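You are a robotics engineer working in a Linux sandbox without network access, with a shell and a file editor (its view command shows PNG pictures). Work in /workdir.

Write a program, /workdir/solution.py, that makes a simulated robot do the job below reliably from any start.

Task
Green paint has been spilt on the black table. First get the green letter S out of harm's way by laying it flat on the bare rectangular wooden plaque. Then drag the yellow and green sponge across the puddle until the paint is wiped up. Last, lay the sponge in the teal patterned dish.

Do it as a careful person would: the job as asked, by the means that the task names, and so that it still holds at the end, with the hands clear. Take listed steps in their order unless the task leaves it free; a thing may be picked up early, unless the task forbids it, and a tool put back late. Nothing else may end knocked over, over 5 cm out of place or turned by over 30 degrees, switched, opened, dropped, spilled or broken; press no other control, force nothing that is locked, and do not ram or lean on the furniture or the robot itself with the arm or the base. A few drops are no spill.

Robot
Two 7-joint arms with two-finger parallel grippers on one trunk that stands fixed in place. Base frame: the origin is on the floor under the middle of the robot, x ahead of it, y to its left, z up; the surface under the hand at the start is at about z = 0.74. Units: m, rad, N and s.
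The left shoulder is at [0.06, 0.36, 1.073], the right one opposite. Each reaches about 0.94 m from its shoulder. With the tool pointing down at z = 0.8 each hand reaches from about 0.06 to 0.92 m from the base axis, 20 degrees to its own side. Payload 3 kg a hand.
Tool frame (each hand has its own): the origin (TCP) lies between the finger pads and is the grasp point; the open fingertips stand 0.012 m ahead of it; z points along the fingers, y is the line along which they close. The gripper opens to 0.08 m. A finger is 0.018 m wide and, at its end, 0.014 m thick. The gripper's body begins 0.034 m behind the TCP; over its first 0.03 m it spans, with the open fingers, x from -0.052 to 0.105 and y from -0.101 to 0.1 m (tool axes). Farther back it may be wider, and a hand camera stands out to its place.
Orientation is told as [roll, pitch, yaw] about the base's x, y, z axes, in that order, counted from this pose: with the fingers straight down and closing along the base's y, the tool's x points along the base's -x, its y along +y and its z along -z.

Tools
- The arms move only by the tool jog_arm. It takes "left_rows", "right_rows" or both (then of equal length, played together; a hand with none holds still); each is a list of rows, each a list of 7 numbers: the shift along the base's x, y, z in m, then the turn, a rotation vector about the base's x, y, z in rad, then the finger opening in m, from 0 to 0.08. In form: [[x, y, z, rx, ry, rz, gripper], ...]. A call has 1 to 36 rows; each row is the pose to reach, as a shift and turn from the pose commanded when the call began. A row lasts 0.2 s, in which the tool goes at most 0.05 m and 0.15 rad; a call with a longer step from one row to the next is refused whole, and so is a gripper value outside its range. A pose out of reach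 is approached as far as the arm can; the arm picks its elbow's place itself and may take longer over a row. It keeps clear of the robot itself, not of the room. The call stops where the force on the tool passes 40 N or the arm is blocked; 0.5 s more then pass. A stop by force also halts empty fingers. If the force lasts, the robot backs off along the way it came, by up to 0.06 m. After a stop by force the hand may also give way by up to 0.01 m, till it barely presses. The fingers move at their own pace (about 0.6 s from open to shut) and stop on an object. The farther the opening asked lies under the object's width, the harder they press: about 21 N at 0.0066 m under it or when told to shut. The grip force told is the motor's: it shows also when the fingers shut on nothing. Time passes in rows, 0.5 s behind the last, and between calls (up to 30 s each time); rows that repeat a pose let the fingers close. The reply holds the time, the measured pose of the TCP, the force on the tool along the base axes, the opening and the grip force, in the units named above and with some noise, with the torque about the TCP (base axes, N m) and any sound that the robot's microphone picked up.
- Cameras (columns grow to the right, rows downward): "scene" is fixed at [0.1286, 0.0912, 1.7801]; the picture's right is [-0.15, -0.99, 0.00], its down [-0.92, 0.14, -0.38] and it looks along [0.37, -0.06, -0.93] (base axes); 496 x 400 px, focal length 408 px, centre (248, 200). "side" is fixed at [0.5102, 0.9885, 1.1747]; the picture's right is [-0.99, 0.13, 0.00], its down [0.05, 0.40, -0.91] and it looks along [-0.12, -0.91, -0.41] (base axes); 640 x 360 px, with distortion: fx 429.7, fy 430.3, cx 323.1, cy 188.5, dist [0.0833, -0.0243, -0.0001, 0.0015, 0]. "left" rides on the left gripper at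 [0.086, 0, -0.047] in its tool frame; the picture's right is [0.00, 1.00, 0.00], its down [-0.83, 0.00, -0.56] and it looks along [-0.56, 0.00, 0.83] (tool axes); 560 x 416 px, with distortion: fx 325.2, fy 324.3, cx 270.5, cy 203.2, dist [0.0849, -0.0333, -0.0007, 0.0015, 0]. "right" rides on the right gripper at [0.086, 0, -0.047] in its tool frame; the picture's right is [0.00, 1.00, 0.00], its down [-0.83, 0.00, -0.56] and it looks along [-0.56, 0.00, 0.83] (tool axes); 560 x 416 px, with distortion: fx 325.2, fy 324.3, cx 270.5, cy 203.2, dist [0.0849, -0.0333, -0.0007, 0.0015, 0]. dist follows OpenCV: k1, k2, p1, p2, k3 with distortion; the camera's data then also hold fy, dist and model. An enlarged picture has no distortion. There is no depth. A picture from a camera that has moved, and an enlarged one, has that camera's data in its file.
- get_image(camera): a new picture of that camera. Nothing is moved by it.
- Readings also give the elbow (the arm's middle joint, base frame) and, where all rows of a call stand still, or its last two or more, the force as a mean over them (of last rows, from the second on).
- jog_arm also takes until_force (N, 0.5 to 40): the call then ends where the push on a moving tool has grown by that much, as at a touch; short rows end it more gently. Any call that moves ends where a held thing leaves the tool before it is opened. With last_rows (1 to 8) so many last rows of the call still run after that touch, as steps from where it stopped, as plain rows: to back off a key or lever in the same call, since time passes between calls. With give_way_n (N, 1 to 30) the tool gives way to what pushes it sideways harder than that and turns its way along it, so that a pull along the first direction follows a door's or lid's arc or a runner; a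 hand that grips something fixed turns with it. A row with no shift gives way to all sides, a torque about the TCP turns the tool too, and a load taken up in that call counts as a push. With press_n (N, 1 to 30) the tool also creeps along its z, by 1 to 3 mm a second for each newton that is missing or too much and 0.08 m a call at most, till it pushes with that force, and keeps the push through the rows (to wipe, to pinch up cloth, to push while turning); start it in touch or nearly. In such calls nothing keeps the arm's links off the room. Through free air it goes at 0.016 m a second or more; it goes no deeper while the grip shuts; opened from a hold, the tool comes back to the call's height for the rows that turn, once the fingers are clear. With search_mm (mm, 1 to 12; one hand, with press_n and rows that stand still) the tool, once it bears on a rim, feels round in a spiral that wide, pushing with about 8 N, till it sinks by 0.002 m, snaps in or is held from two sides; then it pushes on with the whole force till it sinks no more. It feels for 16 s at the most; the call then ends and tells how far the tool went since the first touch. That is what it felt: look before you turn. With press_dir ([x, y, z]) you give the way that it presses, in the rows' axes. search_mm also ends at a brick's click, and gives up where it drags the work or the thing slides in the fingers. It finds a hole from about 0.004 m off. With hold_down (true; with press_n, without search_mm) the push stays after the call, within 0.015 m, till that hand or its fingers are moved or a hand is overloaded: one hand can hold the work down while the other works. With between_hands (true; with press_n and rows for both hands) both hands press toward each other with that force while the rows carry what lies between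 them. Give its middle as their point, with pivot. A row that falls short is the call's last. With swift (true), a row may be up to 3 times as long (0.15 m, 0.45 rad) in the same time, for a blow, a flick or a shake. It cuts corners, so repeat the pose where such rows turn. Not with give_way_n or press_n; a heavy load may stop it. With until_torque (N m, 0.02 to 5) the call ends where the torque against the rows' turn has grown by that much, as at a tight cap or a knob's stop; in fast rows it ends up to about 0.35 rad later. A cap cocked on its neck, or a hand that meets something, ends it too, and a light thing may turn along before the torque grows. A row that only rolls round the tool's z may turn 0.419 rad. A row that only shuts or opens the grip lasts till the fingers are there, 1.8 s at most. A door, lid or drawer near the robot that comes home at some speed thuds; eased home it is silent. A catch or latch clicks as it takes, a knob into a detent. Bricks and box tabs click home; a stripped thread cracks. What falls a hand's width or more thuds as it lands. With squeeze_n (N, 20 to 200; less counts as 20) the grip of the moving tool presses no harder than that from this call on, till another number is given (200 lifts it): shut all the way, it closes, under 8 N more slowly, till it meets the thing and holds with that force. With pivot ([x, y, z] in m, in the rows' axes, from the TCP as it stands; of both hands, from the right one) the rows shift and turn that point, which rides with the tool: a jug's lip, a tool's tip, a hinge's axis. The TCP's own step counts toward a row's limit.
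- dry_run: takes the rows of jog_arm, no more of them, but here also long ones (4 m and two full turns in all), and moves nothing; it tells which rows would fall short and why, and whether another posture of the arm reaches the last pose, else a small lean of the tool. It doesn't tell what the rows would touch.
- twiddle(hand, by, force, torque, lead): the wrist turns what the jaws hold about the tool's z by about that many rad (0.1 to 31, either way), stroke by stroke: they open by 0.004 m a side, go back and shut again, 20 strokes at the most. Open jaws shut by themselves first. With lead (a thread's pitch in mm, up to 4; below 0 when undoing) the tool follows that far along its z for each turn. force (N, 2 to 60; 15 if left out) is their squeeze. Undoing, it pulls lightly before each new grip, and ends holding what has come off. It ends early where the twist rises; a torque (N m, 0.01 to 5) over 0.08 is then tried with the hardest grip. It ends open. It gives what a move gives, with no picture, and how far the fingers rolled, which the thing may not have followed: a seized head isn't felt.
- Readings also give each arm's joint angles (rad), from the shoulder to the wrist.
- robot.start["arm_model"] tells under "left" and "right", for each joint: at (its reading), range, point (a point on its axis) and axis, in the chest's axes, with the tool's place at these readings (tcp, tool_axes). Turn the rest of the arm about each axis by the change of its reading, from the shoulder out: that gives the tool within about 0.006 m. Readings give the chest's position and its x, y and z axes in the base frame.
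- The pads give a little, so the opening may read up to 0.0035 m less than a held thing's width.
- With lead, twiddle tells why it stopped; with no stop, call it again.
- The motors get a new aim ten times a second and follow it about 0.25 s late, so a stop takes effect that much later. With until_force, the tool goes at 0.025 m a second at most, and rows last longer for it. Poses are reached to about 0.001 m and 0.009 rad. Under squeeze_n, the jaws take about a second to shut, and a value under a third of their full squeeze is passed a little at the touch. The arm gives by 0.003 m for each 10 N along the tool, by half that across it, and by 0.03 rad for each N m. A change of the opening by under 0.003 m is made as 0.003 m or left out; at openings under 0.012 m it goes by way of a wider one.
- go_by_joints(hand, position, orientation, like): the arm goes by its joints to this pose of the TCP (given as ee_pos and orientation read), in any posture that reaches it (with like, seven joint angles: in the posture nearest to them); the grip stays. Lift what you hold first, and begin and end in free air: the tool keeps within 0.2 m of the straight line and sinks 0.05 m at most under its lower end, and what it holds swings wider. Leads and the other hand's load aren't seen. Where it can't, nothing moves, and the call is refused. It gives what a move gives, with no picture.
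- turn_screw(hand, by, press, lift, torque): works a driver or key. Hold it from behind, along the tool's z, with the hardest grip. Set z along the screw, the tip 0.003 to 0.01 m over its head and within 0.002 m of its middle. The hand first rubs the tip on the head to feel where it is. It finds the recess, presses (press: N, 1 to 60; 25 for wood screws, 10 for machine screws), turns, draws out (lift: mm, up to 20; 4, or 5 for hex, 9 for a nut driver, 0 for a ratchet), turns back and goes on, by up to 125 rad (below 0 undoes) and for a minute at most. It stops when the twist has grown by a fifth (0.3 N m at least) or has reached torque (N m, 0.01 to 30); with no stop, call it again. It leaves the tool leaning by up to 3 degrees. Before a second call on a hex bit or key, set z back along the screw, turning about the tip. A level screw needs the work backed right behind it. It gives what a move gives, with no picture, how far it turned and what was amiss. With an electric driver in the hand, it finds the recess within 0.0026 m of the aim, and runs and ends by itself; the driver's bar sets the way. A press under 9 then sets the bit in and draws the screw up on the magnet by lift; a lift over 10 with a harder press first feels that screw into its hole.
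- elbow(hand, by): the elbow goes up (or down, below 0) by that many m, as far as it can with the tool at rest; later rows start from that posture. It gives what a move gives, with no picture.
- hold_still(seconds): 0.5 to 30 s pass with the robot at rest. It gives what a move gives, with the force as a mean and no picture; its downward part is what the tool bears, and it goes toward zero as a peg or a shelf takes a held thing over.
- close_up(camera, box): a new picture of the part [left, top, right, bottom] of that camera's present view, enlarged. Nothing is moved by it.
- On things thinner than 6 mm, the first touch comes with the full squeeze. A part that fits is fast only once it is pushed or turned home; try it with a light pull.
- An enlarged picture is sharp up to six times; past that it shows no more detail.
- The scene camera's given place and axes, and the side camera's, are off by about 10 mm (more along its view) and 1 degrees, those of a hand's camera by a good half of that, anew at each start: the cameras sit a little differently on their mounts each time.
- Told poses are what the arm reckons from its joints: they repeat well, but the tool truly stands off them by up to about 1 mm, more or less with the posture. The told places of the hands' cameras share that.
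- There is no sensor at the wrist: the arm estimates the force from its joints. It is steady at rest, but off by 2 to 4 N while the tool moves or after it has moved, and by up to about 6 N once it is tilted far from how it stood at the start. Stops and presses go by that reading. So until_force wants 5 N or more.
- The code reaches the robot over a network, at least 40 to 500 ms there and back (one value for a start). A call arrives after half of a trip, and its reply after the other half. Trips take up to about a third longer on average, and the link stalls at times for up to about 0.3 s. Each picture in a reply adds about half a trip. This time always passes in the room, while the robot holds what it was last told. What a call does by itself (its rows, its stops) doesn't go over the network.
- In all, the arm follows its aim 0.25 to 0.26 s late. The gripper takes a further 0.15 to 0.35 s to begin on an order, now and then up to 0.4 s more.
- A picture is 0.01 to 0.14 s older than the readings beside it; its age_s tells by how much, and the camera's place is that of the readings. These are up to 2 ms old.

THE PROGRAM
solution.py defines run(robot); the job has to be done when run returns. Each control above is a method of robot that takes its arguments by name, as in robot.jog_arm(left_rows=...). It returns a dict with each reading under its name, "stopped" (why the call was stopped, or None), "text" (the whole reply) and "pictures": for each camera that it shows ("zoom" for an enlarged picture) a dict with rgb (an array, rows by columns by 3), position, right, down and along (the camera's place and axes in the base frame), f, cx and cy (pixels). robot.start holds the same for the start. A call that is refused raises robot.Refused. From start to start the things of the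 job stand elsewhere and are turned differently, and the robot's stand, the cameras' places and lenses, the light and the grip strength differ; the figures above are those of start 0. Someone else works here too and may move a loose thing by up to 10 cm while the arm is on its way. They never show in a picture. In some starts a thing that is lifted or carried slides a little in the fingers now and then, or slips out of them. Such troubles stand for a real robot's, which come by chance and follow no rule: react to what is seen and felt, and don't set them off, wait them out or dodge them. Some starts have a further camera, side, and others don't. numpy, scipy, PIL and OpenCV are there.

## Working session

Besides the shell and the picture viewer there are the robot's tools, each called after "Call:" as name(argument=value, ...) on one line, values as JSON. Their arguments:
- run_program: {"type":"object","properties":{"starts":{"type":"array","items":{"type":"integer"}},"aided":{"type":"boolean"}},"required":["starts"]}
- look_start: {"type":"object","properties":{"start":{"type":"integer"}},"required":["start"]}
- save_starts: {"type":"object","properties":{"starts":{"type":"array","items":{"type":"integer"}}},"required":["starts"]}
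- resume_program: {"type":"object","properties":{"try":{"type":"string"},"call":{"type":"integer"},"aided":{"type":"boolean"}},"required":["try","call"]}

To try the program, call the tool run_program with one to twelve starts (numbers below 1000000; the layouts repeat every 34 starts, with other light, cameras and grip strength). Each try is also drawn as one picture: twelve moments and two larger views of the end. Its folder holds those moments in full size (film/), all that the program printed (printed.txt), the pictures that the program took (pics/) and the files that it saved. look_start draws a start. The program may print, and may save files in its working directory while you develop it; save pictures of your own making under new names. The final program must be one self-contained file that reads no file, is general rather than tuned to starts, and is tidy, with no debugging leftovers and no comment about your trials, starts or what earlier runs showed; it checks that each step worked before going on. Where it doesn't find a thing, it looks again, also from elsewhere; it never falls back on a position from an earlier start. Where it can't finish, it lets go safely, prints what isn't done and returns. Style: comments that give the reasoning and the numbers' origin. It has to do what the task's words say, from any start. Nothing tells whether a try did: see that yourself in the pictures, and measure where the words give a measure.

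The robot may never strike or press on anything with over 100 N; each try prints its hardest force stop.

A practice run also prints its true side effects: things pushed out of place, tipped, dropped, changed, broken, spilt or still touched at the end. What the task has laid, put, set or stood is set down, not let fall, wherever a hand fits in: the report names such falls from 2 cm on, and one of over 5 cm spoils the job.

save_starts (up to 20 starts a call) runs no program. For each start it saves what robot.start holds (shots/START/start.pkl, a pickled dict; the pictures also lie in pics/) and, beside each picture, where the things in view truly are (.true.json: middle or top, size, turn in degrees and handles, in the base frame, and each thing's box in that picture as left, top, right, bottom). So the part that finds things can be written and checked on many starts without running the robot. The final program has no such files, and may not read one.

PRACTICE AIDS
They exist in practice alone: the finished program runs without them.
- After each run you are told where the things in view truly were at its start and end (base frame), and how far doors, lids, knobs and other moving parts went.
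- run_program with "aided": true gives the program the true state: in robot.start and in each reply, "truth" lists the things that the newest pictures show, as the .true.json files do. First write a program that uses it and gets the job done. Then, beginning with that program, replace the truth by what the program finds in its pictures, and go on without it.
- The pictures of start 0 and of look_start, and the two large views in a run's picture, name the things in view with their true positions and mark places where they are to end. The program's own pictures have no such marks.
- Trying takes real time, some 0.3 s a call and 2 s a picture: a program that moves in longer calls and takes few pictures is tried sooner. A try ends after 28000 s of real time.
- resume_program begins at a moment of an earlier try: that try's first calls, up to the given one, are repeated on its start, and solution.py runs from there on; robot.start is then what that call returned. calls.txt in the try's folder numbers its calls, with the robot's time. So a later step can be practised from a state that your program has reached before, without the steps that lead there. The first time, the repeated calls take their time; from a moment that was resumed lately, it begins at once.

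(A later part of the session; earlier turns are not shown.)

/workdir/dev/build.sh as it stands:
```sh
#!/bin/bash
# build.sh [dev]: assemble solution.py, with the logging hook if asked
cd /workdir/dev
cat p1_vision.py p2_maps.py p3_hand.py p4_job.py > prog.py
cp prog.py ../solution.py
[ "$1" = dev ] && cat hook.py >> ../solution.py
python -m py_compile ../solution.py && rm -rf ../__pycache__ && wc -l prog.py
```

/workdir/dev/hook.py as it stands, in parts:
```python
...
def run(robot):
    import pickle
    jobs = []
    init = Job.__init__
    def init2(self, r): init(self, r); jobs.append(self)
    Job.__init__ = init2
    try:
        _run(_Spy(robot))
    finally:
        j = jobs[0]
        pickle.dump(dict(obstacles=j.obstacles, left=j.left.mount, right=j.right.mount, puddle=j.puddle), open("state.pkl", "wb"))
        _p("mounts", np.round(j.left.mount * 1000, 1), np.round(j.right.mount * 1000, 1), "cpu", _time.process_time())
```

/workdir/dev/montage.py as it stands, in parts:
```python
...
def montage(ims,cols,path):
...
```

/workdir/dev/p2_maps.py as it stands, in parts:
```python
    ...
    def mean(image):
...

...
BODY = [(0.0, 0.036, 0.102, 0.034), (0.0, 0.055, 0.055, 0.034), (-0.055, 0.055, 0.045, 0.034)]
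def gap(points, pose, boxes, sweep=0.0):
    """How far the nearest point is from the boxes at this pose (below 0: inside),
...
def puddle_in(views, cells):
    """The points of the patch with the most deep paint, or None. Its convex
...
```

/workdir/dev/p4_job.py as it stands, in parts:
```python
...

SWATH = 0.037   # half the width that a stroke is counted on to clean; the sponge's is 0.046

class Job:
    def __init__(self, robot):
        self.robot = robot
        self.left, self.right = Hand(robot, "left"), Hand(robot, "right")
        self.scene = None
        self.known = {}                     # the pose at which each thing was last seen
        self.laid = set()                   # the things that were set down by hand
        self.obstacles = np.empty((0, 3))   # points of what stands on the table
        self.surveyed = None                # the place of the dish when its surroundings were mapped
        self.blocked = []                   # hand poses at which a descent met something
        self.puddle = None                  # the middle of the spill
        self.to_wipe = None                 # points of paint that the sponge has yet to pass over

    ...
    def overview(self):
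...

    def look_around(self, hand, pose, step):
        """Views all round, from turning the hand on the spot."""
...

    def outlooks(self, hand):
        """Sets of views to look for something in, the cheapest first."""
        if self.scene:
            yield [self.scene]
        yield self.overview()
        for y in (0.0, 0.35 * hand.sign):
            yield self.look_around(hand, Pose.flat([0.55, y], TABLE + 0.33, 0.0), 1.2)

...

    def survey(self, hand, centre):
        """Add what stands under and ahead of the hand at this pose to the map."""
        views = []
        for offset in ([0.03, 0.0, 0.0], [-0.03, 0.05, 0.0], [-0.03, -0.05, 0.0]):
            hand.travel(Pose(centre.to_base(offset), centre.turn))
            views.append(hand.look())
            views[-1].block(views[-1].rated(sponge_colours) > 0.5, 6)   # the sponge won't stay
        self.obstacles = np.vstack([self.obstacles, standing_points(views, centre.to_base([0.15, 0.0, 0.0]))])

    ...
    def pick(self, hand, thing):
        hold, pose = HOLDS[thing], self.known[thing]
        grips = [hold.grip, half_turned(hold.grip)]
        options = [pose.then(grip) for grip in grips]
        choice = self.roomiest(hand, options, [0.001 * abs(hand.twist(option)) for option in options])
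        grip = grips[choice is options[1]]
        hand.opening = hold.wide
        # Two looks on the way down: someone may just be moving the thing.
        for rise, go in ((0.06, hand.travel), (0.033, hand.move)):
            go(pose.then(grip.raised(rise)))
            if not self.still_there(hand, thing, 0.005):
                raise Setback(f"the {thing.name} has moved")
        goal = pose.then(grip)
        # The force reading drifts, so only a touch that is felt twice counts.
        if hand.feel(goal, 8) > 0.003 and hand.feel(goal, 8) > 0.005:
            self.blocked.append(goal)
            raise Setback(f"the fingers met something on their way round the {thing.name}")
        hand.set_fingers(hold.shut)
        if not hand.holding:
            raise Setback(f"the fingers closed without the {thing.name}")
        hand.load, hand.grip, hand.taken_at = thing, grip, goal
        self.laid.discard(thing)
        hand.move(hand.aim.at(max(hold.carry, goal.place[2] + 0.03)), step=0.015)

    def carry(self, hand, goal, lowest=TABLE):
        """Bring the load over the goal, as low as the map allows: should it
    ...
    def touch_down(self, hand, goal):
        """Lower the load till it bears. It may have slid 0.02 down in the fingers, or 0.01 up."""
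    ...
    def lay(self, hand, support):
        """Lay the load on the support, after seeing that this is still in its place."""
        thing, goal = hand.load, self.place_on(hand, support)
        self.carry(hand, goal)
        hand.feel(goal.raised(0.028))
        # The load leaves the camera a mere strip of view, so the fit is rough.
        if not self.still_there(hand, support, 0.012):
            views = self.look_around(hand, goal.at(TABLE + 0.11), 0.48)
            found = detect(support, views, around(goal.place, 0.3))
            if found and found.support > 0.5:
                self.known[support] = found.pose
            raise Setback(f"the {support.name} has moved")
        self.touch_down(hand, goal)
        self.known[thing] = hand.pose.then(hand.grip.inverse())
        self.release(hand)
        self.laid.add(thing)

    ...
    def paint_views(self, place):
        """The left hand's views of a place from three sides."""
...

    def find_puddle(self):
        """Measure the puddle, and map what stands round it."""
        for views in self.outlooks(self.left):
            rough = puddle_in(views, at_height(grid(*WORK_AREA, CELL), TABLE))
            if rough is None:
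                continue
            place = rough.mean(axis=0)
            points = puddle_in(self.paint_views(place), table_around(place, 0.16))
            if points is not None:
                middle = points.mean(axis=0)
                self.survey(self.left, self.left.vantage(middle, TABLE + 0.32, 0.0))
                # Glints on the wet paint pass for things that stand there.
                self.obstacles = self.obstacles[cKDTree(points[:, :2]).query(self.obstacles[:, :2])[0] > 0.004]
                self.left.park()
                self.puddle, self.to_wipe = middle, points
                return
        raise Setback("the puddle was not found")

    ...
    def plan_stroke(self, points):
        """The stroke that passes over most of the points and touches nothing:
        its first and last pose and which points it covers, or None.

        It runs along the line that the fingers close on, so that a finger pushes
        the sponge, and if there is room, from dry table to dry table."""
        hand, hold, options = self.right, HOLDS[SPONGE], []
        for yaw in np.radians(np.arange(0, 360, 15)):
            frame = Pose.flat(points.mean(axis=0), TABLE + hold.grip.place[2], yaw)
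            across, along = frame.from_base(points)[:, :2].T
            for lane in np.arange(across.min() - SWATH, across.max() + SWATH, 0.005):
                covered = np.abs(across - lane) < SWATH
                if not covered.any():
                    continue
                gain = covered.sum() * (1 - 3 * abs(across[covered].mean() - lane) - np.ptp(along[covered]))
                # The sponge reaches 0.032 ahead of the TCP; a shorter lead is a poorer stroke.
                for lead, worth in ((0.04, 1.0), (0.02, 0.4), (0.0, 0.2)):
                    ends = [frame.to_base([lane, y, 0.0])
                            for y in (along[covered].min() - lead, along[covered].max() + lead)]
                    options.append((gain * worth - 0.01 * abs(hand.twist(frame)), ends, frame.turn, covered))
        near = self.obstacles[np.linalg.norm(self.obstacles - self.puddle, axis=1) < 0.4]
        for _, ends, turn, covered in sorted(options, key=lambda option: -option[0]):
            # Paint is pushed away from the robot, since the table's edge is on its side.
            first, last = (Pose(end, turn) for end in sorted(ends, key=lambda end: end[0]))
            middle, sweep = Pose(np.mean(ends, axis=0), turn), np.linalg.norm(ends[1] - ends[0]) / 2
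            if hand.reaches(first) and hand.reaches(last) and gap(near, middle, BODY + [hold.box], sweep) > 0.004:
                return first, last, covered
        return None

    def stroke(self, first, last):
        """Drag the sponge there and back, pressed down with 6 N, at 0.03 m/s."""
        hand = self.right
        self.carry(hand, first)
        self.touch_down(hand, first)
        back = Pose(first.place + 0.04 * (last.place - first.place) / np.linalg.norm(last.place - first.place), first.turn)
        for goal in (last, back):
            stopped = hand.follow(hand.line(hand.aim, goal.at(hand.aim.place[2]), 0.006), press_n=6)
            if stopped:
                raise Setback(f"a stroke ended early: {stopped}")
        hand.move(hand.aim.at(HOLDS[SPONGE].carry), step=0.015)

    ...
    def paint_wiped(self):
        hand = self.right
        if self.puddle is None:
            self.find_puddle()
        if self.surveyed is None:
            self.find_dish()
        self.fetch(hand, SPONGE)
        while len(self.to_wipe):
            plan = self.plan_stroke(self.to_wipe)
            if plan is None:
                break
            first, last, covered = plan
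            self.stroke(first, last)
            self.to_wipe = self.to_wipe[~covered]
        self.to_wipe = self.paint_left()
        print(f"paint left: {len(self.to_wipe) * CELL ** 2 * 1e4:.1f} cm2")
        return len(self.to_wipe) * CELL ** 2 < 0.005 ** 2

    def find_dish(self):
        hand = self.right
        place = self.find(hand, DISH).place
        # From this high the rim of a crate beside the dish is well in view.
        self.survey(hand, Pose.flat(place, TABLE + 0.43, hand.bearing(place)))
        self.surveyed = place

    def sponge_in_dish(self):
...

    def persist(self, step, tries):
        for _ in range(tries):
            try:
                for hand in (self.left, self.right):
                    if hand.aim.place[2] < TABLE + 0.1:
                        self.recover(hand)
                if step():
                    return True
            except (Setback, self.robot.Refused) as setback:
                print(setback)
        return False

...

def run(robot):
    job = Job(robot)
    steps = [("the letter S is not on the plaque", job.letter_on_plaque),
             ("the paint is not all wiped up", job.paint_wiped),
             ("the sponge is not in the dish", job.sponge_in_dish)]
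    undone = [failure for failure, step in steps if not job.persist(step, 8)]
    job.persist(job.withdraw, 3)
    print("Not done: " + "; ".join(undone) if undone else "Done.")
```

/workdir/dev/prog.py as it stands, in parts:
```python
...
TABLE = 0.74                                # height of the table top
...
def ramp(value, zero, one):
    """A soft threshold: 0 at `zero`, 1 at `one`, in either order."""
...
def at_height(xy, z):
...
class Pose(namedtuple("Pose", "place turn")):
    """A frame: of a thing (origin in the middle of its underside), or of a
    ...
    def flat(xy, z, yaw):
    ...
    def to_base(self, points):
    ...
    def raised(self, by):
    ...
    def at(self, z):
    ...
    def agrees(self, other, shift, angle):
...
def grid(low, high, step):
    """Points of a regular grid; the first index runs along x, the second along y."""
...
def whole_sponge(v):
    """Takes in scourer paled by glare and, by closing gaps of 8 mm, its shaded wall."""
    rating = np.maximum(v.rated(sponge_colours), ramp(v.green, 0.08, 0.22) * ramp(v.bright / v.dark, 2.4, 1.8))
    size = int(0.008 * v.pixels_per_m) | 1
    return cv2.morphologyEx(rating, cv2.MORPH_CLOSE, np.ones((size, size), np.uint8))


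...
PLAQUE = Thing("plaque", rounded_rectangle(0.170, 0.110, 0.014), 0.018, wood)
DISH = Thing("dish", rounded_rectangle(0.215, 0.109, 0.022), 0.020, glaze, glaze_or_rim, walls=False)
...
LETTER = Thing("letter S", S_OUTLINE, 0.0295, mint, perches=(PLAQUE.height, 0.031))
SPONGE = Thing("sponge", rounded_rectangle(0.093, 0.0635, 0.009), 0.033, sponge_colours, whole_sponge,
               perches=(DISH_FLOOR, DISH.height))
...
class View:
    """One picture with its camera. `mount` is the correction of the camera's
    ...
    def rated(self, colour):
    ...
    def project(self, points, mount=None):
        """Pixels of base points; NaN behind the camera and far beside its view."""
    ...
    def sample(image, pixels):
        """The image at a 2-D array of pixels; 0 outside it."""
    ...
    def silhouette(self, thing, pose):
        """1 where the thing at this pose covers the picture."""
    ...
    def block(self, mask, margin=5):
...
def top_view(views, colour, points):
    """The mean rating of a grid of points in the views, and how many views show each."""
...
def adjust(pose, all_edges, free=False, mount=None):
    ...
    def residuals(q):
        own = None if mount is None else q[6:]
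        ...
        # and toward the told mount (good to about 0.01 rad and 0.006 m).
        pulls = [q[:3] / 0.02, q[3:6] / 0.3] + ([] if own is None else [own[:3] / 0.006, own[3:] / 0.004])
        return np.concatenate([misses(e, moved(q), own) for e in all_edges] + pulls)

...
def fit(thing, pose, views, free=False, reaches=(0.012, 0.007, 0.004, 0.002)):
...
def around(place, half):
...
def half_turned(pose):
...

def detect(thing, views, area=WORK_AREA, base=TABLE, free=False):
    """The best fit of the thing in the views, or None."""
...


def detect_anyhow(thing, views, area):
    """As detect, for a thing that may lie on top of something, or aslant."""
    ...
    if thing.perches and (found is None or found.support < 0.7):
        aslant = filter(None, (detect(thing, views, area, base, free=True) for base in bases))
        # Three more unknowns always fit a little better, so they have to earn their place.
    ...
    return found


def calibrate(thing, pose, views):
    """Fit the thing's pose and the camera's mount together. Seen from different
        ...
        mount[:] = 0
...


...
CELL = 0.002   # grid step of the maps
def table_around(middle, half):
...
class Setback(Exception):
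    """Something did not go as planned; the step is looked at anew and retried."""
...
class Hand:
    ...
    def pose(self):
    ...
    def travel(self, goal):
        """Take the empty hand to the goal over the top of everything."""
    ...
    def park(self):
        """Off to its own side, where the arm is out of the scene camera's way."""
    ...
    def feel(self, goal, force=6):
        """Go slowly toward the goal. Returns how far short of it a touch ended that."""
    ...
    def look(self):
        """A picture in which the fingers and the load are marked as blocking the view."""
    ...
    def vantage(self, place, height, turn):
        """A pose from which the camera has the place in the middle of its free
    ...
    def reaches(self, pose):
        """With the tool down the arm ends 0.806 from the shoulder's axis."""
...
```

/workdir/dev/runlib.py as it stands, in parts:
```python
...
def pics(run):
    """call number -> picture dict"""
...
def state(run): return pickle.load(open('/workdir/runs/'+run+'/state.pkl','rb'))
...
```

View /workdir/dev/a.png

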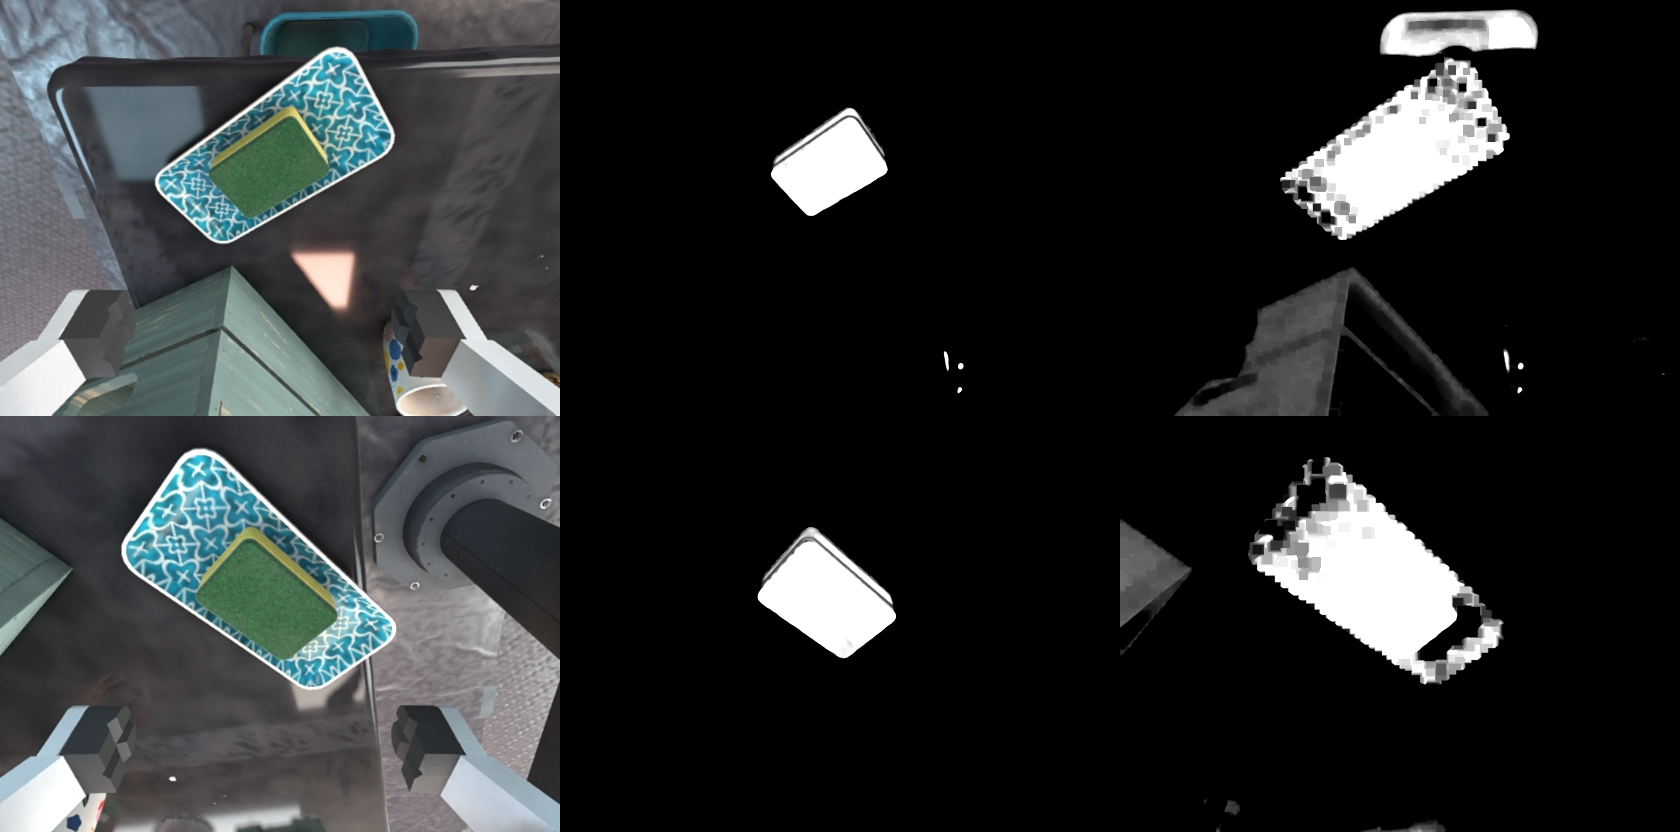

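```bash
cd /workdir/dev; python - <<'E'
p=open('p1_vision.py').read()
p=p.replace('''    rating = np.maximum(v.rated(sponge_colours), ramp(v.green, 0.08, 0.22) * ramp(v.bright / v.dark, 2.4, 1.8))
''','''    pale = ramp(v.green, 0.08, 0.22) * ramp(v.bright / v.dark, 2.4, 1.8) * ramp(v.warm, -0.4, -0.25)
    rating = np.maximum(v.rated(sponge_colours), pale)
''')
p=p.replace("pulls = [q[:3] / 0.02, q[3:6] / 0.3]","pulls = [q[:3] / 0.004, q[3:6] / 0.08]")
old=p[p.index("        aslant = filter(None"):p.index("def calibrate")]
new='''        for aslant in filter(None, (detect(thing, views, area, base, free=True) for base in bases)):
            # It has to rest on something. And three more unknowns always
            # fit a little better, so they have to earn their place.
            lowest = aslant.pose.to_base(at_height(thing.outline, 0.0))[:, 2].min()
            if (TABLE - 0.005 < lowest < bases.max() + 0.005 and aslant.pose.tilt < 0.6
                    and aslant.support > (found.support + 0.1 if found else 0.0)):
                found = aslant
    return found


'''
p=p.replace(old,new)
p=p.replace('''def detect(thing, views, area''','''def lies_alike(one, other, shift):
    """Whether two poses of a thing agree, a half turn aside. A turn counts as the shift it makes 0.07 out."""
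    return one.agrees(other, shift, shift / 0.07) or half_turned(one).agrees(other, shift, shift / 0.07)


def detect(thing, views, area''')
open('p1_vision.py','w').write(p)

p=open('p4_job.py').read()
old=p[p.index("    def outlooks("):p.index("    def survey(")]
new='''    def outlooks(self, hand, fresh=False):
        """Sets of views to look for something in, the cheapest first."""
        if self.scene and not fresh:
            yield [self.scene]
        yield self.overview()
        for y in (0.0, 0.35 * hand.sign):
            yield self.look_around(hand, Pose.flat([0.55, y], TABLE + 0.33, 0.0), 1.2)

    def find(self, hand, thing):
        """Measure the thing's pose with the empty hand, wherever it lies now."""
        def guesses():
            if thing in self.known:
                yield self.known[thing].place
            for views in self.outlooks(hand, fresh=thing in self.known):
                found = detect(thing, views)
                if found:
                    yield found.pose.place

        for place in guesses():
            found = self.measure(hand, thing, place)
            if found and found.support > 0.6 and found.extent > 0.4:
                hand.calibrated = True
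                self.known[thing] = found.pose
                return found.pose
        raise Setback(f"the {thing.name} was not found")

    def measure(self, hand, thing, place):
        """Fit the thing to views from two sides; from three, to calibrate the camera."""
        lowest = TABLE + (0.28 if thing is DISH else 0.16)   # from where it just fills the view
        sides = [(0.10, 0.4), (0.05, -0.5), (0.0, -1.4)] if not hand.calibrated else [(0.08, 0.2), (0.03, -1.2)]
        area, views = around(place, 0.25), []
        for rise, turn in sides:
            hand.travel(hand.vantage(at_height(place, TABLE), lowest + rise, turn * hand.sign))
            views.append(hand.look())
            if thing is PLAQUE and LETTER in self.known:
                views[-1].block(views[-1].silhouette(LETTER, self.known[LETTER]), 3)
            found = detect(thing, views[-1:], area)
            if found is None:
                return None
            place = found.pose.place
        if hand.calibrated:
            return detect_anyhow(thing, views, around(place, 0.14))
        return calibrate(thing, found.pose, views)

    def still_there(self, hand, thing, support, shift):
        """Whether the hand sees so large a share of the thing's edges, within
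        this shift of where it was last seen."""
        found = fit(thing, self.known[thing], [hand.look()], reaches=(0.006, 0.003, 0.002))
        return found.support > support and lies_alike(found.pose, self.known[thing], shift)

'''
p=p.replace(old,new)
p=p.replace("self.still_there(hand, thing, 0.005)","self.still_there(hand, thing, 0.4, 0.004)")
old=p[p.index("        self.carry(hand, goal)\n        hand.feel(goal.raised(0.028))"):p.index("        self.touch_down(hand, goal)\n        self.known[thing] = hand.pose")]
new='''        # The load leaves the camera a mere strip of view. From this far along
        # the hand's x, the strip shows an end of the support as well as a side.
        peek = 0.0 if support is PLAQUE else -0.04
        self.carry(hand, Pose(goal.to_base([peek, 0.0, 0.0]), goal.turn))
        if not self.still_there(hand, support, 0.65, 0.008):
            views = self.look_around(hand, goal.at(TABLE + 0.11), 0.48)
            found = detect(support, views, around(goal.place, 0.3))
            if found is None or found.support < 0.5:
                raise Setback(f"the {support.name} is no longer in view")
            if not lies_alike(found.pose, self.known[support], 0.006):
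                self.known[support] = found.pose
                raise Setback(f"the {support.name} has moved")
        self.carry(hand, goal)
'''
p=p.replace(old,new)
p=p.replace("        while len(self.to_wipe):\n","        while len(self.to_wipe) > FEW:\n")
p=p.replace("return len(self.to_wipe) * CELL ** 2 < 0.005 ** 2","return len(self.to_wipe) <= FEW")
p=p.replace("SWATH = 0.037 ","FEW = 6         # so many cells of paint are a drop or two, or the camera's grain\nSWATH = 0.037 ")
open('p4_job.py','w').write(p)
E
./build.sh dev; cat > t_x.py <<'E'
from runlib import *
from prog import *
for run,ns,pl in (('010_start0',(175,177),(.472,-.286)),('010_start4',None,(.473,-.421))):
    P=pics(run); st=state(run)
    if ns is None:
        L=open(f'/workdir/runs/{run}/dev_log.txt').read().split('\n')[:195]; ns=[int(l.split()[0]) for l in L if 'picture' in l][-2:]
    V=[View(P[n],st['right']) for n in ns]
    f=detect_anyhow(SPONGE,V,around(np.array(pl),.14)); print(f.pose.place,np.degrees(f.pose.yaw),f.pose.tilt,f.support,f.extent)
P=pics('010_start0'); st=state('010_start0'); v=View(P[108],st['left'])
ims=[]
for n in (108,110,112):
    v=View(P[n],st['left']); cells=table_around(st['puddle'],.2); px=v.project(cells)
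    ims.append(cv2.resize(v.sample(v.picture['rgb'],px),None,fx=2.5,fy=2.5))
    for c in ([.662,-.032],[.519,.252]):
        q=v.project(at_height(c,.742)[None,None]+at_height(grid((-.004,-.004),(.005,.005),.002),0))
        b=v.sample(v.bright,q)/v.dark; k=np.unravel_index(b.argmax(),b.shape); print(n,c,b.max().round(1),(b>2.5).sum(),v.sample(v.green,q)[k].round(2),v.sample(v.warm,q)[k].round(2))
montage(ims,3,'/workdir/dev/a.png')
E
python t_x.py; python t7.py
```

```text
1077 prog.py
[ 0.47430754 -0.28687807  0.745     ] 124.66711831335482 2.1073424255447017e-08 0.9357142857142857 1.8714285714285714
[ 0.47409087 -0.42049809  0.745     ] 106.60736219970322 0.0 0.8714285714285714 1.7428571428571429
108 [0.662, -0.032] 4.4 13 0.03 0.03
108 [0.519, 0.252] 5.2 24 0.03 0.01
110 [0.662, -0.032] 3.9 11 0.02 0.06
110 [0.519, 0.252] 3.9 10 0.04 0.08
112 [0.662, -0.032] 4.2 12 0.03 0.05
112 [0.519, 0.252] 0.0 0 0.0 0.0
1 S (  0.6  -0.2 a= 0.1 s=0.82 e=2.34) [ 1.9  1.9  0.7 -2.1  0.2  7.4]
   dish det (-13.0   0.4 a=-0.2 s=0.79 e=0.79) ( -7.7  -7.7 a=-0.1 s=0.74 e=0.74) (  2.6  -9.9 a=-0.3 s=0.36 e=0.36)
   dish (  0.8   0.2 a=-0.0 s=0.98 e=2.94) [-3.7  4.9 -1.5  2.9 10.4 -3.7]
   sponge (  1.4   0.1 a= 0.4 s=0.99 e=0.99) (  1.3   0.5 a= 0.5 s=0.97 e=0.97) (  0.1   0.3 a= 0.1 s=0.96 e=0.96)
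   hover (  2.3   0.3 a= 0.2 s=0.96 e=0.96) (  2.1   0.3 a= 0.2 s=0.96 e=0.96) free z 0.7417 tilt 0.6
3 S (  0.4   0.1 a= 0.3 s=0.82 e=2.36) [-1.6  3.   0.1 -4.   0.6 11.3]
   dish det ( -4.9   1.7 a= 0.0 s=0.98 e=0.98) ( -3.2  -3.8 a= 0.2 s=0.97 e=0.97) (  1.5  -5.8 a=-0.4 s=0.74 e=0.74)
   dish (  0.4   0.7 a=-0.3 s=0.91 e=2.74) [-1.1  0.5  5.5  0.4  2.9  8.3]
   sponge (  0.6   1.2 a= 0.2 s=0.99 e=0.99) ( -0.1   1.4 a= 0.2 s=0.99 e=0.99) ( -0.5   0.9 a= 0.3 s=0.96 e=0.96)
   hover ( -0.9   1.9 a= 0.1 s=0.94 e=0.94) ( -1.2   1.9 a=-0.2 s=0.67 e=0.61) free z 0.7416 tilt 0.5
6 S (  0.2   0.1 a= 0.7 s=0.80 e=2.27) [-7.9  5.5 -3.   3.6 -2.9  3.3]
   dish det ( -3.6  -3.9 a=-0.1 s=0.64 e=0.64) (  2.1  -3.1 a=-0.2 s=0.51 e=0.51) (  6.6  -7.6 a=-0.9 s=0.44 e=0.44)
   dish (  0.8  -0.4 a=-0.1 s=0.93 e=2.79) [ 3.5 -0.3 -0.4  5.9  1.8 13.8]
   sponge (  1.6  -1.1 a= 0.1 s=0.99 e=0.99) (  0.8  -0.1 a= 0.0 s=0.99 e=0.99) (  1.4   0.1 a= 0.1 s=0.99 e=0.99)
   hover (  1.6  -1.6 a=-0.2 s=0.96 e=0.96) (  2.0  -1.8 a=-0.2 s=0.97 e=0.81) free z 0.7405 tilt 1.6
8 S (  1.0   0.4 a= 0.5 s=0.82 e=2.36) [ 5.8  2.2  2.   0.4  0.5 -3.9]
   dish det ( -2.8   3.8 a=-0.5 s=1.00 e=1.00) ( -6.1   2.1 a=-0.3 s=1.00 e=1.00) ( -6.4  -3.0 a=-0.5 s=0.85 e=0.85)
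   dish ( -2.1  -0.9 a=-0.2 s=0.95 e=2.84) [-0.4  1.5 -3.8 -4.5  1.7  3.1]
   sponge ( -1.4  -0.8 a= 0.1 s=0.99 e=0.99) ( -1.7  -1.3 a= 0.3 s=0.99 e=0.99) ( -1.8  -0.9 a=-0.1 s=0.96 e=0.96)
   hover ( -1.3   0.3 a= 0.2 s=0.91 e=0.91) ( -1.2   0.1 a=-0.2 s=0.72 e=0.66) free z 0.7409 tilt 0.3
10 S (  0.0   0.1 a= 0.8 s=0.83 e=2.39) [-0.1  5.4  1.9 -4.4  1.9  8.9]
   dish det (-11.3   0.9 a=-0.1 s=1.00 e=1.00) ( -8.2  -6.8 a=-0.0 s=1.00 e=1.00) ( -0.6  -8.7 a=-0.1 s=0.83 e=0.83)
   dish ( -1.1  -0.4 a=-0.1 s=0.96 e=2.89) [-5.   2.8 -0.7  1.7  6.4  0.6]
   sponge ( -0.2  -0.3 a=-0.7 s=0.99 e=0.99) ( -0.6   0.0 a=-0.9 s=0.98 e=0.98) ( -2.3  -0.7 a=-1.0 s=0.95 e=0.95)
   hover (  0.0   0.7 a=-0.9 s=0.93 e=0.93) (  0.6   0.9 a=-1.2 s=0.91 e=0.91) free z 0.7417 tilt 3.2
13 S ( -0.6  -0.4 a= 0.2 s=0.81 e=2.31) [-4.4 -0.8 -1.6 -1.6 -0.6 13.5]
   dish det ( -6.4   0.3 a=-0.3 s=0.81 e=0.81) ( -1.3  -7.9 a=-0.2 s=0.74 e=0.74) (  5.8  -9.1 a=-0.8 s=0.64 e=0.64)
   dish (  1.9   0.9 a= 0.0 s=0.94 e=2.81) [-3.7  3.1 -4.3  3.   2.6 14.2]
   sponge (  2.0   0.4 a=-0.1 s=0.99 e=0.99) (  2.6   1.5 a= 0.1 s=0.97 e=0.97) (  1.1   1.2 a= 0.1 s=0.95 e=0.95)
   hover (  2.5  -1.4 a=-0.1 s=0.82 e=0.82) (  3.3  -1.2 a= 0.2 s=0.50 e=0.41) free z 0.7423 tilt 0.7
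19 S (  0.6   0.8 a= 0.0 s=0.81 e=2.33) [ 1.5 -0.5  1.1  3.5  0.   0.9]
   dish det (  1.7  -4.5 a=-0.1 s=1.00 e=1.00) (  3.4  -1.7 a=-0.4 s=0.99 e=0.99) (  2.6   0.7 a=-0.3 s=0.76 e=0.76)
   dish ( -1.1  -0.2 a=-0.1 s=0.93 e=2.79) [15.1 -0.4 -2.7  3.8  3.3  1.9]
   sponge ( -0.1  -0.2 a=-0.4 s=1.00 e=1.00) (  0.3  -1.1 a=-0.4 s=1.00 e=1.00) ( -1.3  -1.1 a=-0.5 s=0.97 e=0.97)
   hover ( -1.3  -0.9 a=-0.5 s=0.97 e=0.97) ( -1.0  -0.6 a=-0.9 s=0.84 e=0.77) free z 0.7406 tilt 3.0
20 S (  0.1  -0.0 a= 0.4 s=0.85 e=2.43) [-7.1  6.7  0.7 -0.7 -0.6 -2. ]
   dish det ( -1.3   2.3 a= 0.7 s=1.00 e=1.00) ( -2.3   1.1 a= 0.7 s=1.00 e=1.00) ( -2.3   0.5 a= 0.6 s=0.99 e=0.99)
   dish ( -1.5   1.1 a= 0.5 s=1.00 e=2.99) [ 1.2 -2.9  1.9  0.4  0.5  2.4]
   sponge ( -0.1   0.5 a= 0.2 s=0.99 e=0.99) ( -0.3   1.4 a= 0.3 s=0.97 e=0.97) ( -1.5   1.7 a= 0.3 s=0.98 e=0.98)
   hover (  1.4  -1.3 a= 0.3 s=0.96 e=0.96) (  1.6  -1.7 a= 0.5 s=0.96 e=0.94) free z 0.7420 tilt 1.6
29 S (  1.5   1.2 a= 0.1 s=0.83 e=2.40) [ 1.6 -3.5 -6.4  8.   2.  15.2]
   dish det (-14.7  -4.2 a=-0.7 s=1.00 e=1.00) ( -6.6 -13.0 a=-0.7 s=1.00 e=1.00) (  4.1 -11.7 a=-1.0 s=0.89 e=0.89)
   dish ( -1.0  -0.2 a=-0.7 s=0.97 e=2.92) [ 1.8 12.2  2.   3.8 10.1  2.7]
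   sponge ( -0.6   0.8 a=-0.7 s=1.00 e=1.00) ( -0.7   0.0 a=-0.5 s=0.99 e=0.99) ( -1.2  -0.4 a=-1.0 s=0.99 e=0.99)
   hover ( -0.7   0.5 a=-0.6 s=0.98 e=0.98) ( -0.2   0.2 a=-1.1 s=0.98 e=0.89) free z 0.7398 tilt 1.9
```

```bash
cd /workdir/dev; python - <<'E'
p=open('p2_maps.py').read()
p=p.rstrip('\n')+'''


def crumbs_in(views, cells):
    """Points of the small pale things that are too low to show in `standing_points`.
    Unlike glints, they keep their place on the table from view to view."""
    def speck(v):
        pale = ramp(v.bright / v.dark, 2.0, 3.0) * ramp(v.green, 0.09, 0.05)
        size = int(0.015 * v.pixels_per_m)
        return cv2.morphologyEx(pale, cv2.MORPH_TOPHAT, np.ones((size, size), np.uint8))

    rating, count = top_view(views, speck, cells + [0.0, 0.0, 0.002])
    return at_height(cells[(rating > 0.8) & (count >= 2)], TABLE + 0.004)
'''
open('p2_maps.py','w').write(p)
p=open('p4_job.py').read()
p=p.replace("self.still_there(hand, thing, 0.4, 0.004)","self.still_there(hand, thing, 0.4, 0.005)")
p=p.replace('''        self.surveyed = None                # the place of the dish when its surroundings were mapped
''','''        self.crumbs = np.empty((0, 3))      # and of the specks that lie round the puddle
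''')
old=p[p.index("            points = puddle_in(self.paint_views(place)"):p.index("        raise Setback(\"the puddle was not found\")")]
new='''            close_views = self.paint_views(place)
            points = puddle_in(close_views, table_around(place, 0.16))
            if points is not None:
                middle = points.mean(axis=0)
                self.survey(self.left, self.left.vantage(middle, TABLE + 0.32, 0.0))
                self.left.park()
                # Glints on the wet paint pass for things that stand or lie there.
                wet = cKDTree(points[:, :2])
                self.obstacles, self.crumbs = (found[wet.query(found[:, :2])[0] > 0.004] for found in
                                               (self.obstacles, crumbs_in(close_views, table_around(middle, 0.25))))
                self.puddle, self.to_wipe = middle, points
                return
'''
p=p.replace(old,new)
old=p[p.index("        near = self.obstacles[np.linalg.norm"):p.index("    def stroke(")]
new='''        options.sort(key=lambda option: -option[0])
        near = self.obstacles[np.linalg.norm(self.obstacles - self.puddle, axis=1) < 0.4]
        # Crumbs are left where they lie, unless the paint can't be got at otherwise.
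        for avoided in (np.vstack([near, self.crumbs]), near):
            for _, ends, turn, covered in options:
                # Paint is pushed away from the robot, since the table's edge is on its side.
                first, last = (Pose(end, turn) for end in sorted(ends, key=lambda end: end[0]))
                middle, sweep = Pose(np.mean(ends, axis=0), turn), np.linalg.norm(ends[1] - ends[0]) / 2
                if hand.reaches(first) and hand.reaches(last) and gap(avoided, middle, BODY + [hold.box], sweep) > 0.004:
                    return first, last, covered
        return None

'''
p=p.replace(old,new)
p=p.replace('''        if self.surveyed is None:
            self.find_dish()
''','''        if not self.dish_mapped:
            self.find_dish()
''').replace("        self.surveyed = place\n","        self.dish_mapped = True\n").replace('''        self.blocked = []  ''','''        self.dish_mapped = False            # whether what stands round the dish is among them
        self.blocked = []  ''')
old=p[p.index("def run(robot):"):]
new='''def run(robot):
    job = Job(robot)
    # No wiping starts while the letter is in harm's way; the sponge goes into its dish in any case.
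    letter = job.persist(job.letter_on_plaque)
    wiped = letter and job.persist(job.paint_wiped)
    sponge = letter and job.persist(job.sponge_in_dish)
    letter = letter and job.persist(job.letter_on_plaque)   # it has to be there still
    job.persist(job.withdraw)
    undone = [what for done, what in ((letter, "the letter S is not on the plaque"),
                                      (wiped, "the paint is not all wiped up"),
                                      (sponge, "the sponge is not in the dish")) if not done]
    print("Not done: " + "; ".join(undone) if undone else "Done.")
'''
p=p.replace(old,new).replace("def persist(self, step, tries):\n        for _ in range(tries):","def persist(self, step):\n        for _ in range(TRIES):")
p=p.replace("FEW = 6  ","TRIES = 10      # at each step; enough for a few mishaps and several rounds of wiping\nFEW = 6  ")
open('p4_job.py','w').write(p)
p=open('hook.py').read()
p=p.replace("puddle=j.puddle)","puddle=j.puddle, crumbs=j.crumbs)")
open('hook.py','w').write(p)
E
./build.sh dev; cat > t_x.py <<'E'
from runlib import *
from prog import *
from scipy.cluster.hierarchy import fclusterdata
for run,ns in (('009_start0',(125,127,129)),('009_start3',(81,83,85))):
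    P=pics(run); st=state(run)
    V=[View(P[n],st['left']) for n in ns]
    c=crumbs_in(V,table_around(st['puddle'],.25)); l=fclusterdata(c,.02,'distance')
    print(st['puddle'],[(np.round(c[l==k].mean(0)[:2],3).tolist(),(l==k).sum(),np.round(np.ptp(c[l==k],axis=0)[:2],3).tolist()) for k in set(l)])
E
python t_x.py
```

```text
1101 prog.py
[0.51376688 0.09259282 0.74      ] [([0.661, -0.032], np.int64(6), [0.004, 0.004]), ([0.744, -0.101], np.int64(75), [0.018, 0.046]), ([0.709, 0.341], np.int64(2), [0.002, 0.0]), ([0.676, 0.341], np.int64(1), [0.0, 0.0]), ([0.637, 0.213], np.int64(2), [0.002, 0.0]), ([0.519, 0.251], np.int64(10), [0.008, 0.012]), ([0.532, 0.228], np.int64(3), [0.002, 0.002]), ([0.561, 0.202], np.int64(5), [0.004, 0.008]), ([0.537, 0.203], np.int64(6), [0.01, 0.008])]
[0.46409186 0.03511414 0.74      ] [([0.574, 0.165], np.int64(22), [0.046, 0.066]), ([0.502, 0.153], np.int64(18), [0.026, 0.01]), ([0.473, 0.192], np.int64(16), [0.018, 0.026]), ([0.466, 0.161], np.int64(1), [0.0, 0.0]), ([0.612, -0.082], np.int64(4), [0.004, 0.002]), ([0.697, -0.146], np.int64(72), [0.024, 0.036])]
```

Call:
run_program(starts=[1,5,6,20], aided=true)

```text
start 1: the program ran to its end; ended at 432 s after 196 calls; force stops 0; side effects: none; picture: runs/011_start1/film.png
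truly, at the start (base frame, m): daisy letter middle [0.688, 0.024, 0.758], turned -90.0 degrees; bare plaque middle [0.494, 0.396, 0.749], turned 71.0 degrees; sponge middle [0.489, -0.09, 0.756]; patterned dish top [0.514, -0.388, 0.745], turned 85.0 degrees; filler crumb middle [0.519, 0.202, 0.741], turned -90.0 degrees; stencilled serif letter middle [0.563, 0.157, 0.755], turned -90.0 degrees; mosaic letter middle [0.668, 0.323, 0.755], turned -90.0 degrees; patterned dish middle [0.514, -0.388, 0.75], turned 85.0 degrees; tub lid middle [0.754, 0.161, 0.789], turned -144.0 degrees; filler tub middle [0.754, 0.161, 0.765], turned -144.0 degrees; stencilled tee letter middle [0.665, 0.449, 0.755], turned -90.0 degrees; flowered mug middle [0.761, -0.145, 0.791], turned -154.0 degrees; filler crumb middle [0.662, -0.082, 0.741], turned -39.0 degrees
truly, at the end (base frame, m): daisy letter middle [0.492, 0.396, 0.776], turned -17.0 degrees; bare plaque middle [0.494, 0.396, 0.749], turned 71.0 degrees; sponge middle [0.519, -0.345, 0.761]; patterned dish top [0.514, -0.388, 0.745], turned 85.0 degrees; filler crumb middle [0.586, 0.539, 0.741], turned 14.0 degrees; patterned dish middle [0.514, -0.388, 0.75], turned 85.0 degrees; stencilled tee letter middle [0.665, 0.449, 0.755], turned -90.0 degrees
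truly, parts that move: phone cover turns from 0 (shut) to 175 (open) degrees: -0 at the start, -0 to -0 on the way, -0 at the end
paint left: 12.7 cm2
paint left: 0.1 cm2
the dish is no longer in view
the right hand fell short of its goal: stopped in row 2 (right hand): the held thing left the tool; the commanded pose is now the measured one
Done.

start 5: the program ran to its end; ended at 348 s after 157 calls; force stops 0; side effects: none; picture: runs/011_start5/film.png
truly, at the start (base frame, m): daisy letter middle [0.688, 0.024, 0.758], turned -90.0 degrees; bare plaque middle [0.465, 0.34, 0.749], turned -94.0 degrees; sponge middle [0.512, -0.115, 0.756]; patterned dish top [0.445, -0.286, 0.745], turned -92.0 degrees; stencilled serif letter middle [0.563, 0.156, 0.755], turned -90.0 degrees; filler crumb middle [0.519, 0.202, 0.741], turned -90.0 degrees; patterned dish middle [0.445, -0.286, 0.75], turned -92.0 degrees; mosaic letter middle [0.668, 0.322, 0.755], turned -90.0 degrees; flowered mug middle [0.761, -0.145, 0.791], turned -154.0 degrees; tub lid middle [0.754, 0.16, 0.789], turned -144.0 degrees; filler crumb middle [0.662, -0.082, 0.741], turned -39.0 degrees; filler tub middle [0.754, 0.16, 0.765], turned -144.0 degrees; stencilled tee letter middle [0.665, 0.449, 0.755], turned -90.0 degrees; filler crumb middle [0.586, 0.539, 0.741], turned 14.0 degrees; jar lid middle [0.878, 0.082, 0.805], turned -97.0 degrees; jar lid middle [0.917, 0.334, 0.819], turned -155.0 degrees
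truly, at the end (base frame, m): daisy letter middle [0.464, 0.339, 0.776], turned -1.0 degrees; bare plaque middle [0.465, 0.34, 0.749], turned -94.0 degrees; sponge middle [0.446, -0.287, 0.761]; patterned dish top [0.445, -0.286, 0.745], turned -92.0 degrees; stencilled tee letter middle [0.665, 0.449, 0.755], turned -90.0 degrees; patterned dish middle [0.445, -0.286, 0.75], turned -92.0 degrees
truly, parts that move: phone cover turns from 0 (shut) to 175 (open) degrees: -0 at the start, -0 to -0 on the way, -0 at the end
a stroke ended early: stopped in row 4 (right hand): the held thing left the tool; the commanded pose is now the measured one
the right hand fell short of its goal: stopped in row 3 (right hand): the held thing left the tool; the commanded pose is now the measured one
a stroke ended early: stopped in row 2 (right hand): the held thing left the tool; the commanded pose is now the measured one
a stroke ended early: stopped in row 2 (right hand): the held thing left the tool; the commanded pose is now the measured one
a stroke ended early: stopped in row 5 (right hand): the held thing left the tool; the commanded pose is now the measured one
the right hand fell short of its goal: stopped in row 3 (right hand): the held thing left the tool; the commanded pose is now the measured one
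a stroke ended early: stopped in row 2 (right hand): the held thing left the tool; the commanded pose is now the measured one
the right hand fell short of its goal: stopped in row 3 (right hand): the held thing left the tool; the commanded pose is now the measured one
a stroke ended early: stopped in row 5 (right hand): the held thing left the tool; the commanded pose is now the measured one
a stroke ended early: stopped in row 8 (right hand): the held thing left the tool; the commanded pose is now the measured one
the right hand fell short of its goal: stopped in row 3 (right hand): the held thing left the tool; the commanded pose is now the measured one
Not done: the paint is not all wiped up

start 6: the program ran to its end; ended at 366 s after 146 calls; force stops 0; side effects: none; picture: runs/011_start6/film.png
truly, at the start (base frame, m): daisy letter middle [0.738, -0.026, 0.758], turned -90.0 degrees; bare plaque middle [0.519, 0.319, 0.749], turned 29.0 degrees; sponge middle [0.489, -0.134, 0.756]; patterned dish top [0.548, -0.353, 0.745], turned 78.0 degrees; filler crumb middle [0.569, 0.152, 0.741], turned -90.0 degrees; stencilled serif letter middle [0.613, 0.106, 0.755], turned -90.0 degrees; patterned dish middle [0.548, -0.353, 0.75], turned 78.0 degrees; mosaic letter middle [0.718, 0.272, 0.755], turned -90.0 degrees; tub lid middle [0.804, 0.11, 0.789], turned -144.0 degrees; flowered mug middle [0.811, -0.195, 0.791], turned -154.0 degrees; filler tub middle [0.804, 0.11, 0.765], turned -144.0 degrees; filler crumb middle [0.712, -0.132, 0.741], turned -39.0 degrees; stencilled tee letter middle [0.715, 0.399, 0.755], turned -90.0 degrees; jar lid middle [0.928, 0.032, 0.805], turned -97.0 degrees
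truly, at the end (base frame, m): daisy letter middle [0.517, 0.319, 0.776], turned -61.0 degrees; bare plaque middle [0.519, 0.319, 0.749], turned 29.0 degrees; sponge middle [0.549, -0.353, 0.761]; patterned dish top [0.548, -0.353, 0.745], turned 78.0 degrees; patterned dish middle [0.548, -0.353, 0.75], turned 78.0 degrees
truly, parts that move: phone cover turns from 0 (shut) to 175 (open) degrees: -0 at the start, -0 to -0 on the way, -0 at the end
paint left: 10.7 cm2
paint left: 0.0 cm2
Done.

start 20: the program ran to its end; ended at 329 s after 144 calls; force stops 0; side effects: none; picture: runs/011_start20/film.png
truly, at the start (base frame, m): daisy letter middle [0.688, 0.024, 0.758], turned -90.0 degrees; bare plaque middle [0.478, 0.422, 0.749], turned 106.0 degrees; sponge middle [0.462, -0.129, 0.756]; patterned dish top [0.544, -0.373, 0.745], turned 86.0 degrees; mosaic letter middle [0.668, 0.323, 0.755], turned -90.0 degrees; stencilled serif letter middle [0.563, 0.157, 0.755], turned -90.0 degrees; stencilled tee letter middle [0.665, 0.449, 0.755], turned -90.0 degrees; tub lid middle [0.754, 0.161, 0.789], turned -144.0 degrees; filler tub middle [0.754, 0.161, 0.765], turned -144.0 degrees; patterned dish middle [0.544, -0.373, 0.75], turned 86.0 degrees; filler crumb middle [0.586, 0.539, 0.741], turned 14.0 degrees; jar lid middle [0.917, 0.334, 0.819], turned -155.0 degrees; sage paint jar middle [0.917, 0.334, 0.782], turned -155.0 degrees; flowered mug middle [0.761, -0.145, 0.791], turned -154.0 degrees; jar lid middle [0.878, 0.083, 0.805], turned -97.0 degrees; mint paint jar middle [0.878, 0.083, 0.775], turned -97.0 degrees
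truly, at the end (base frame, m): daisy letter middle [0.476, 0.422, 0.776], turned 19.0 degrees; bare plaque middle [0.478, 0.422, 0.749], turned 107.0 degrees; sponge middle [0.546, -0.33, 0.761]; patterned dish top [0.544, -0.373, 0.745], turned 86.0 degrees; filler crumb middle [0.586, 0.539, 0.741], turned 14.0 degrees; patterned dish middle [0.544, -0.373, 0.75], turned 86.0 degrees; stencilled tee letter middle [0.665, 0.449, 0.755], turned -90.0 degrees
truly, parts that move: phone cover turns from 0 (shut) to 175 (open) degrees: -0 at the start, -0 to -0 on the way, -0 at the end
paint left: 10.4 cm2
paint left: 0.0 cm2
Done.
```

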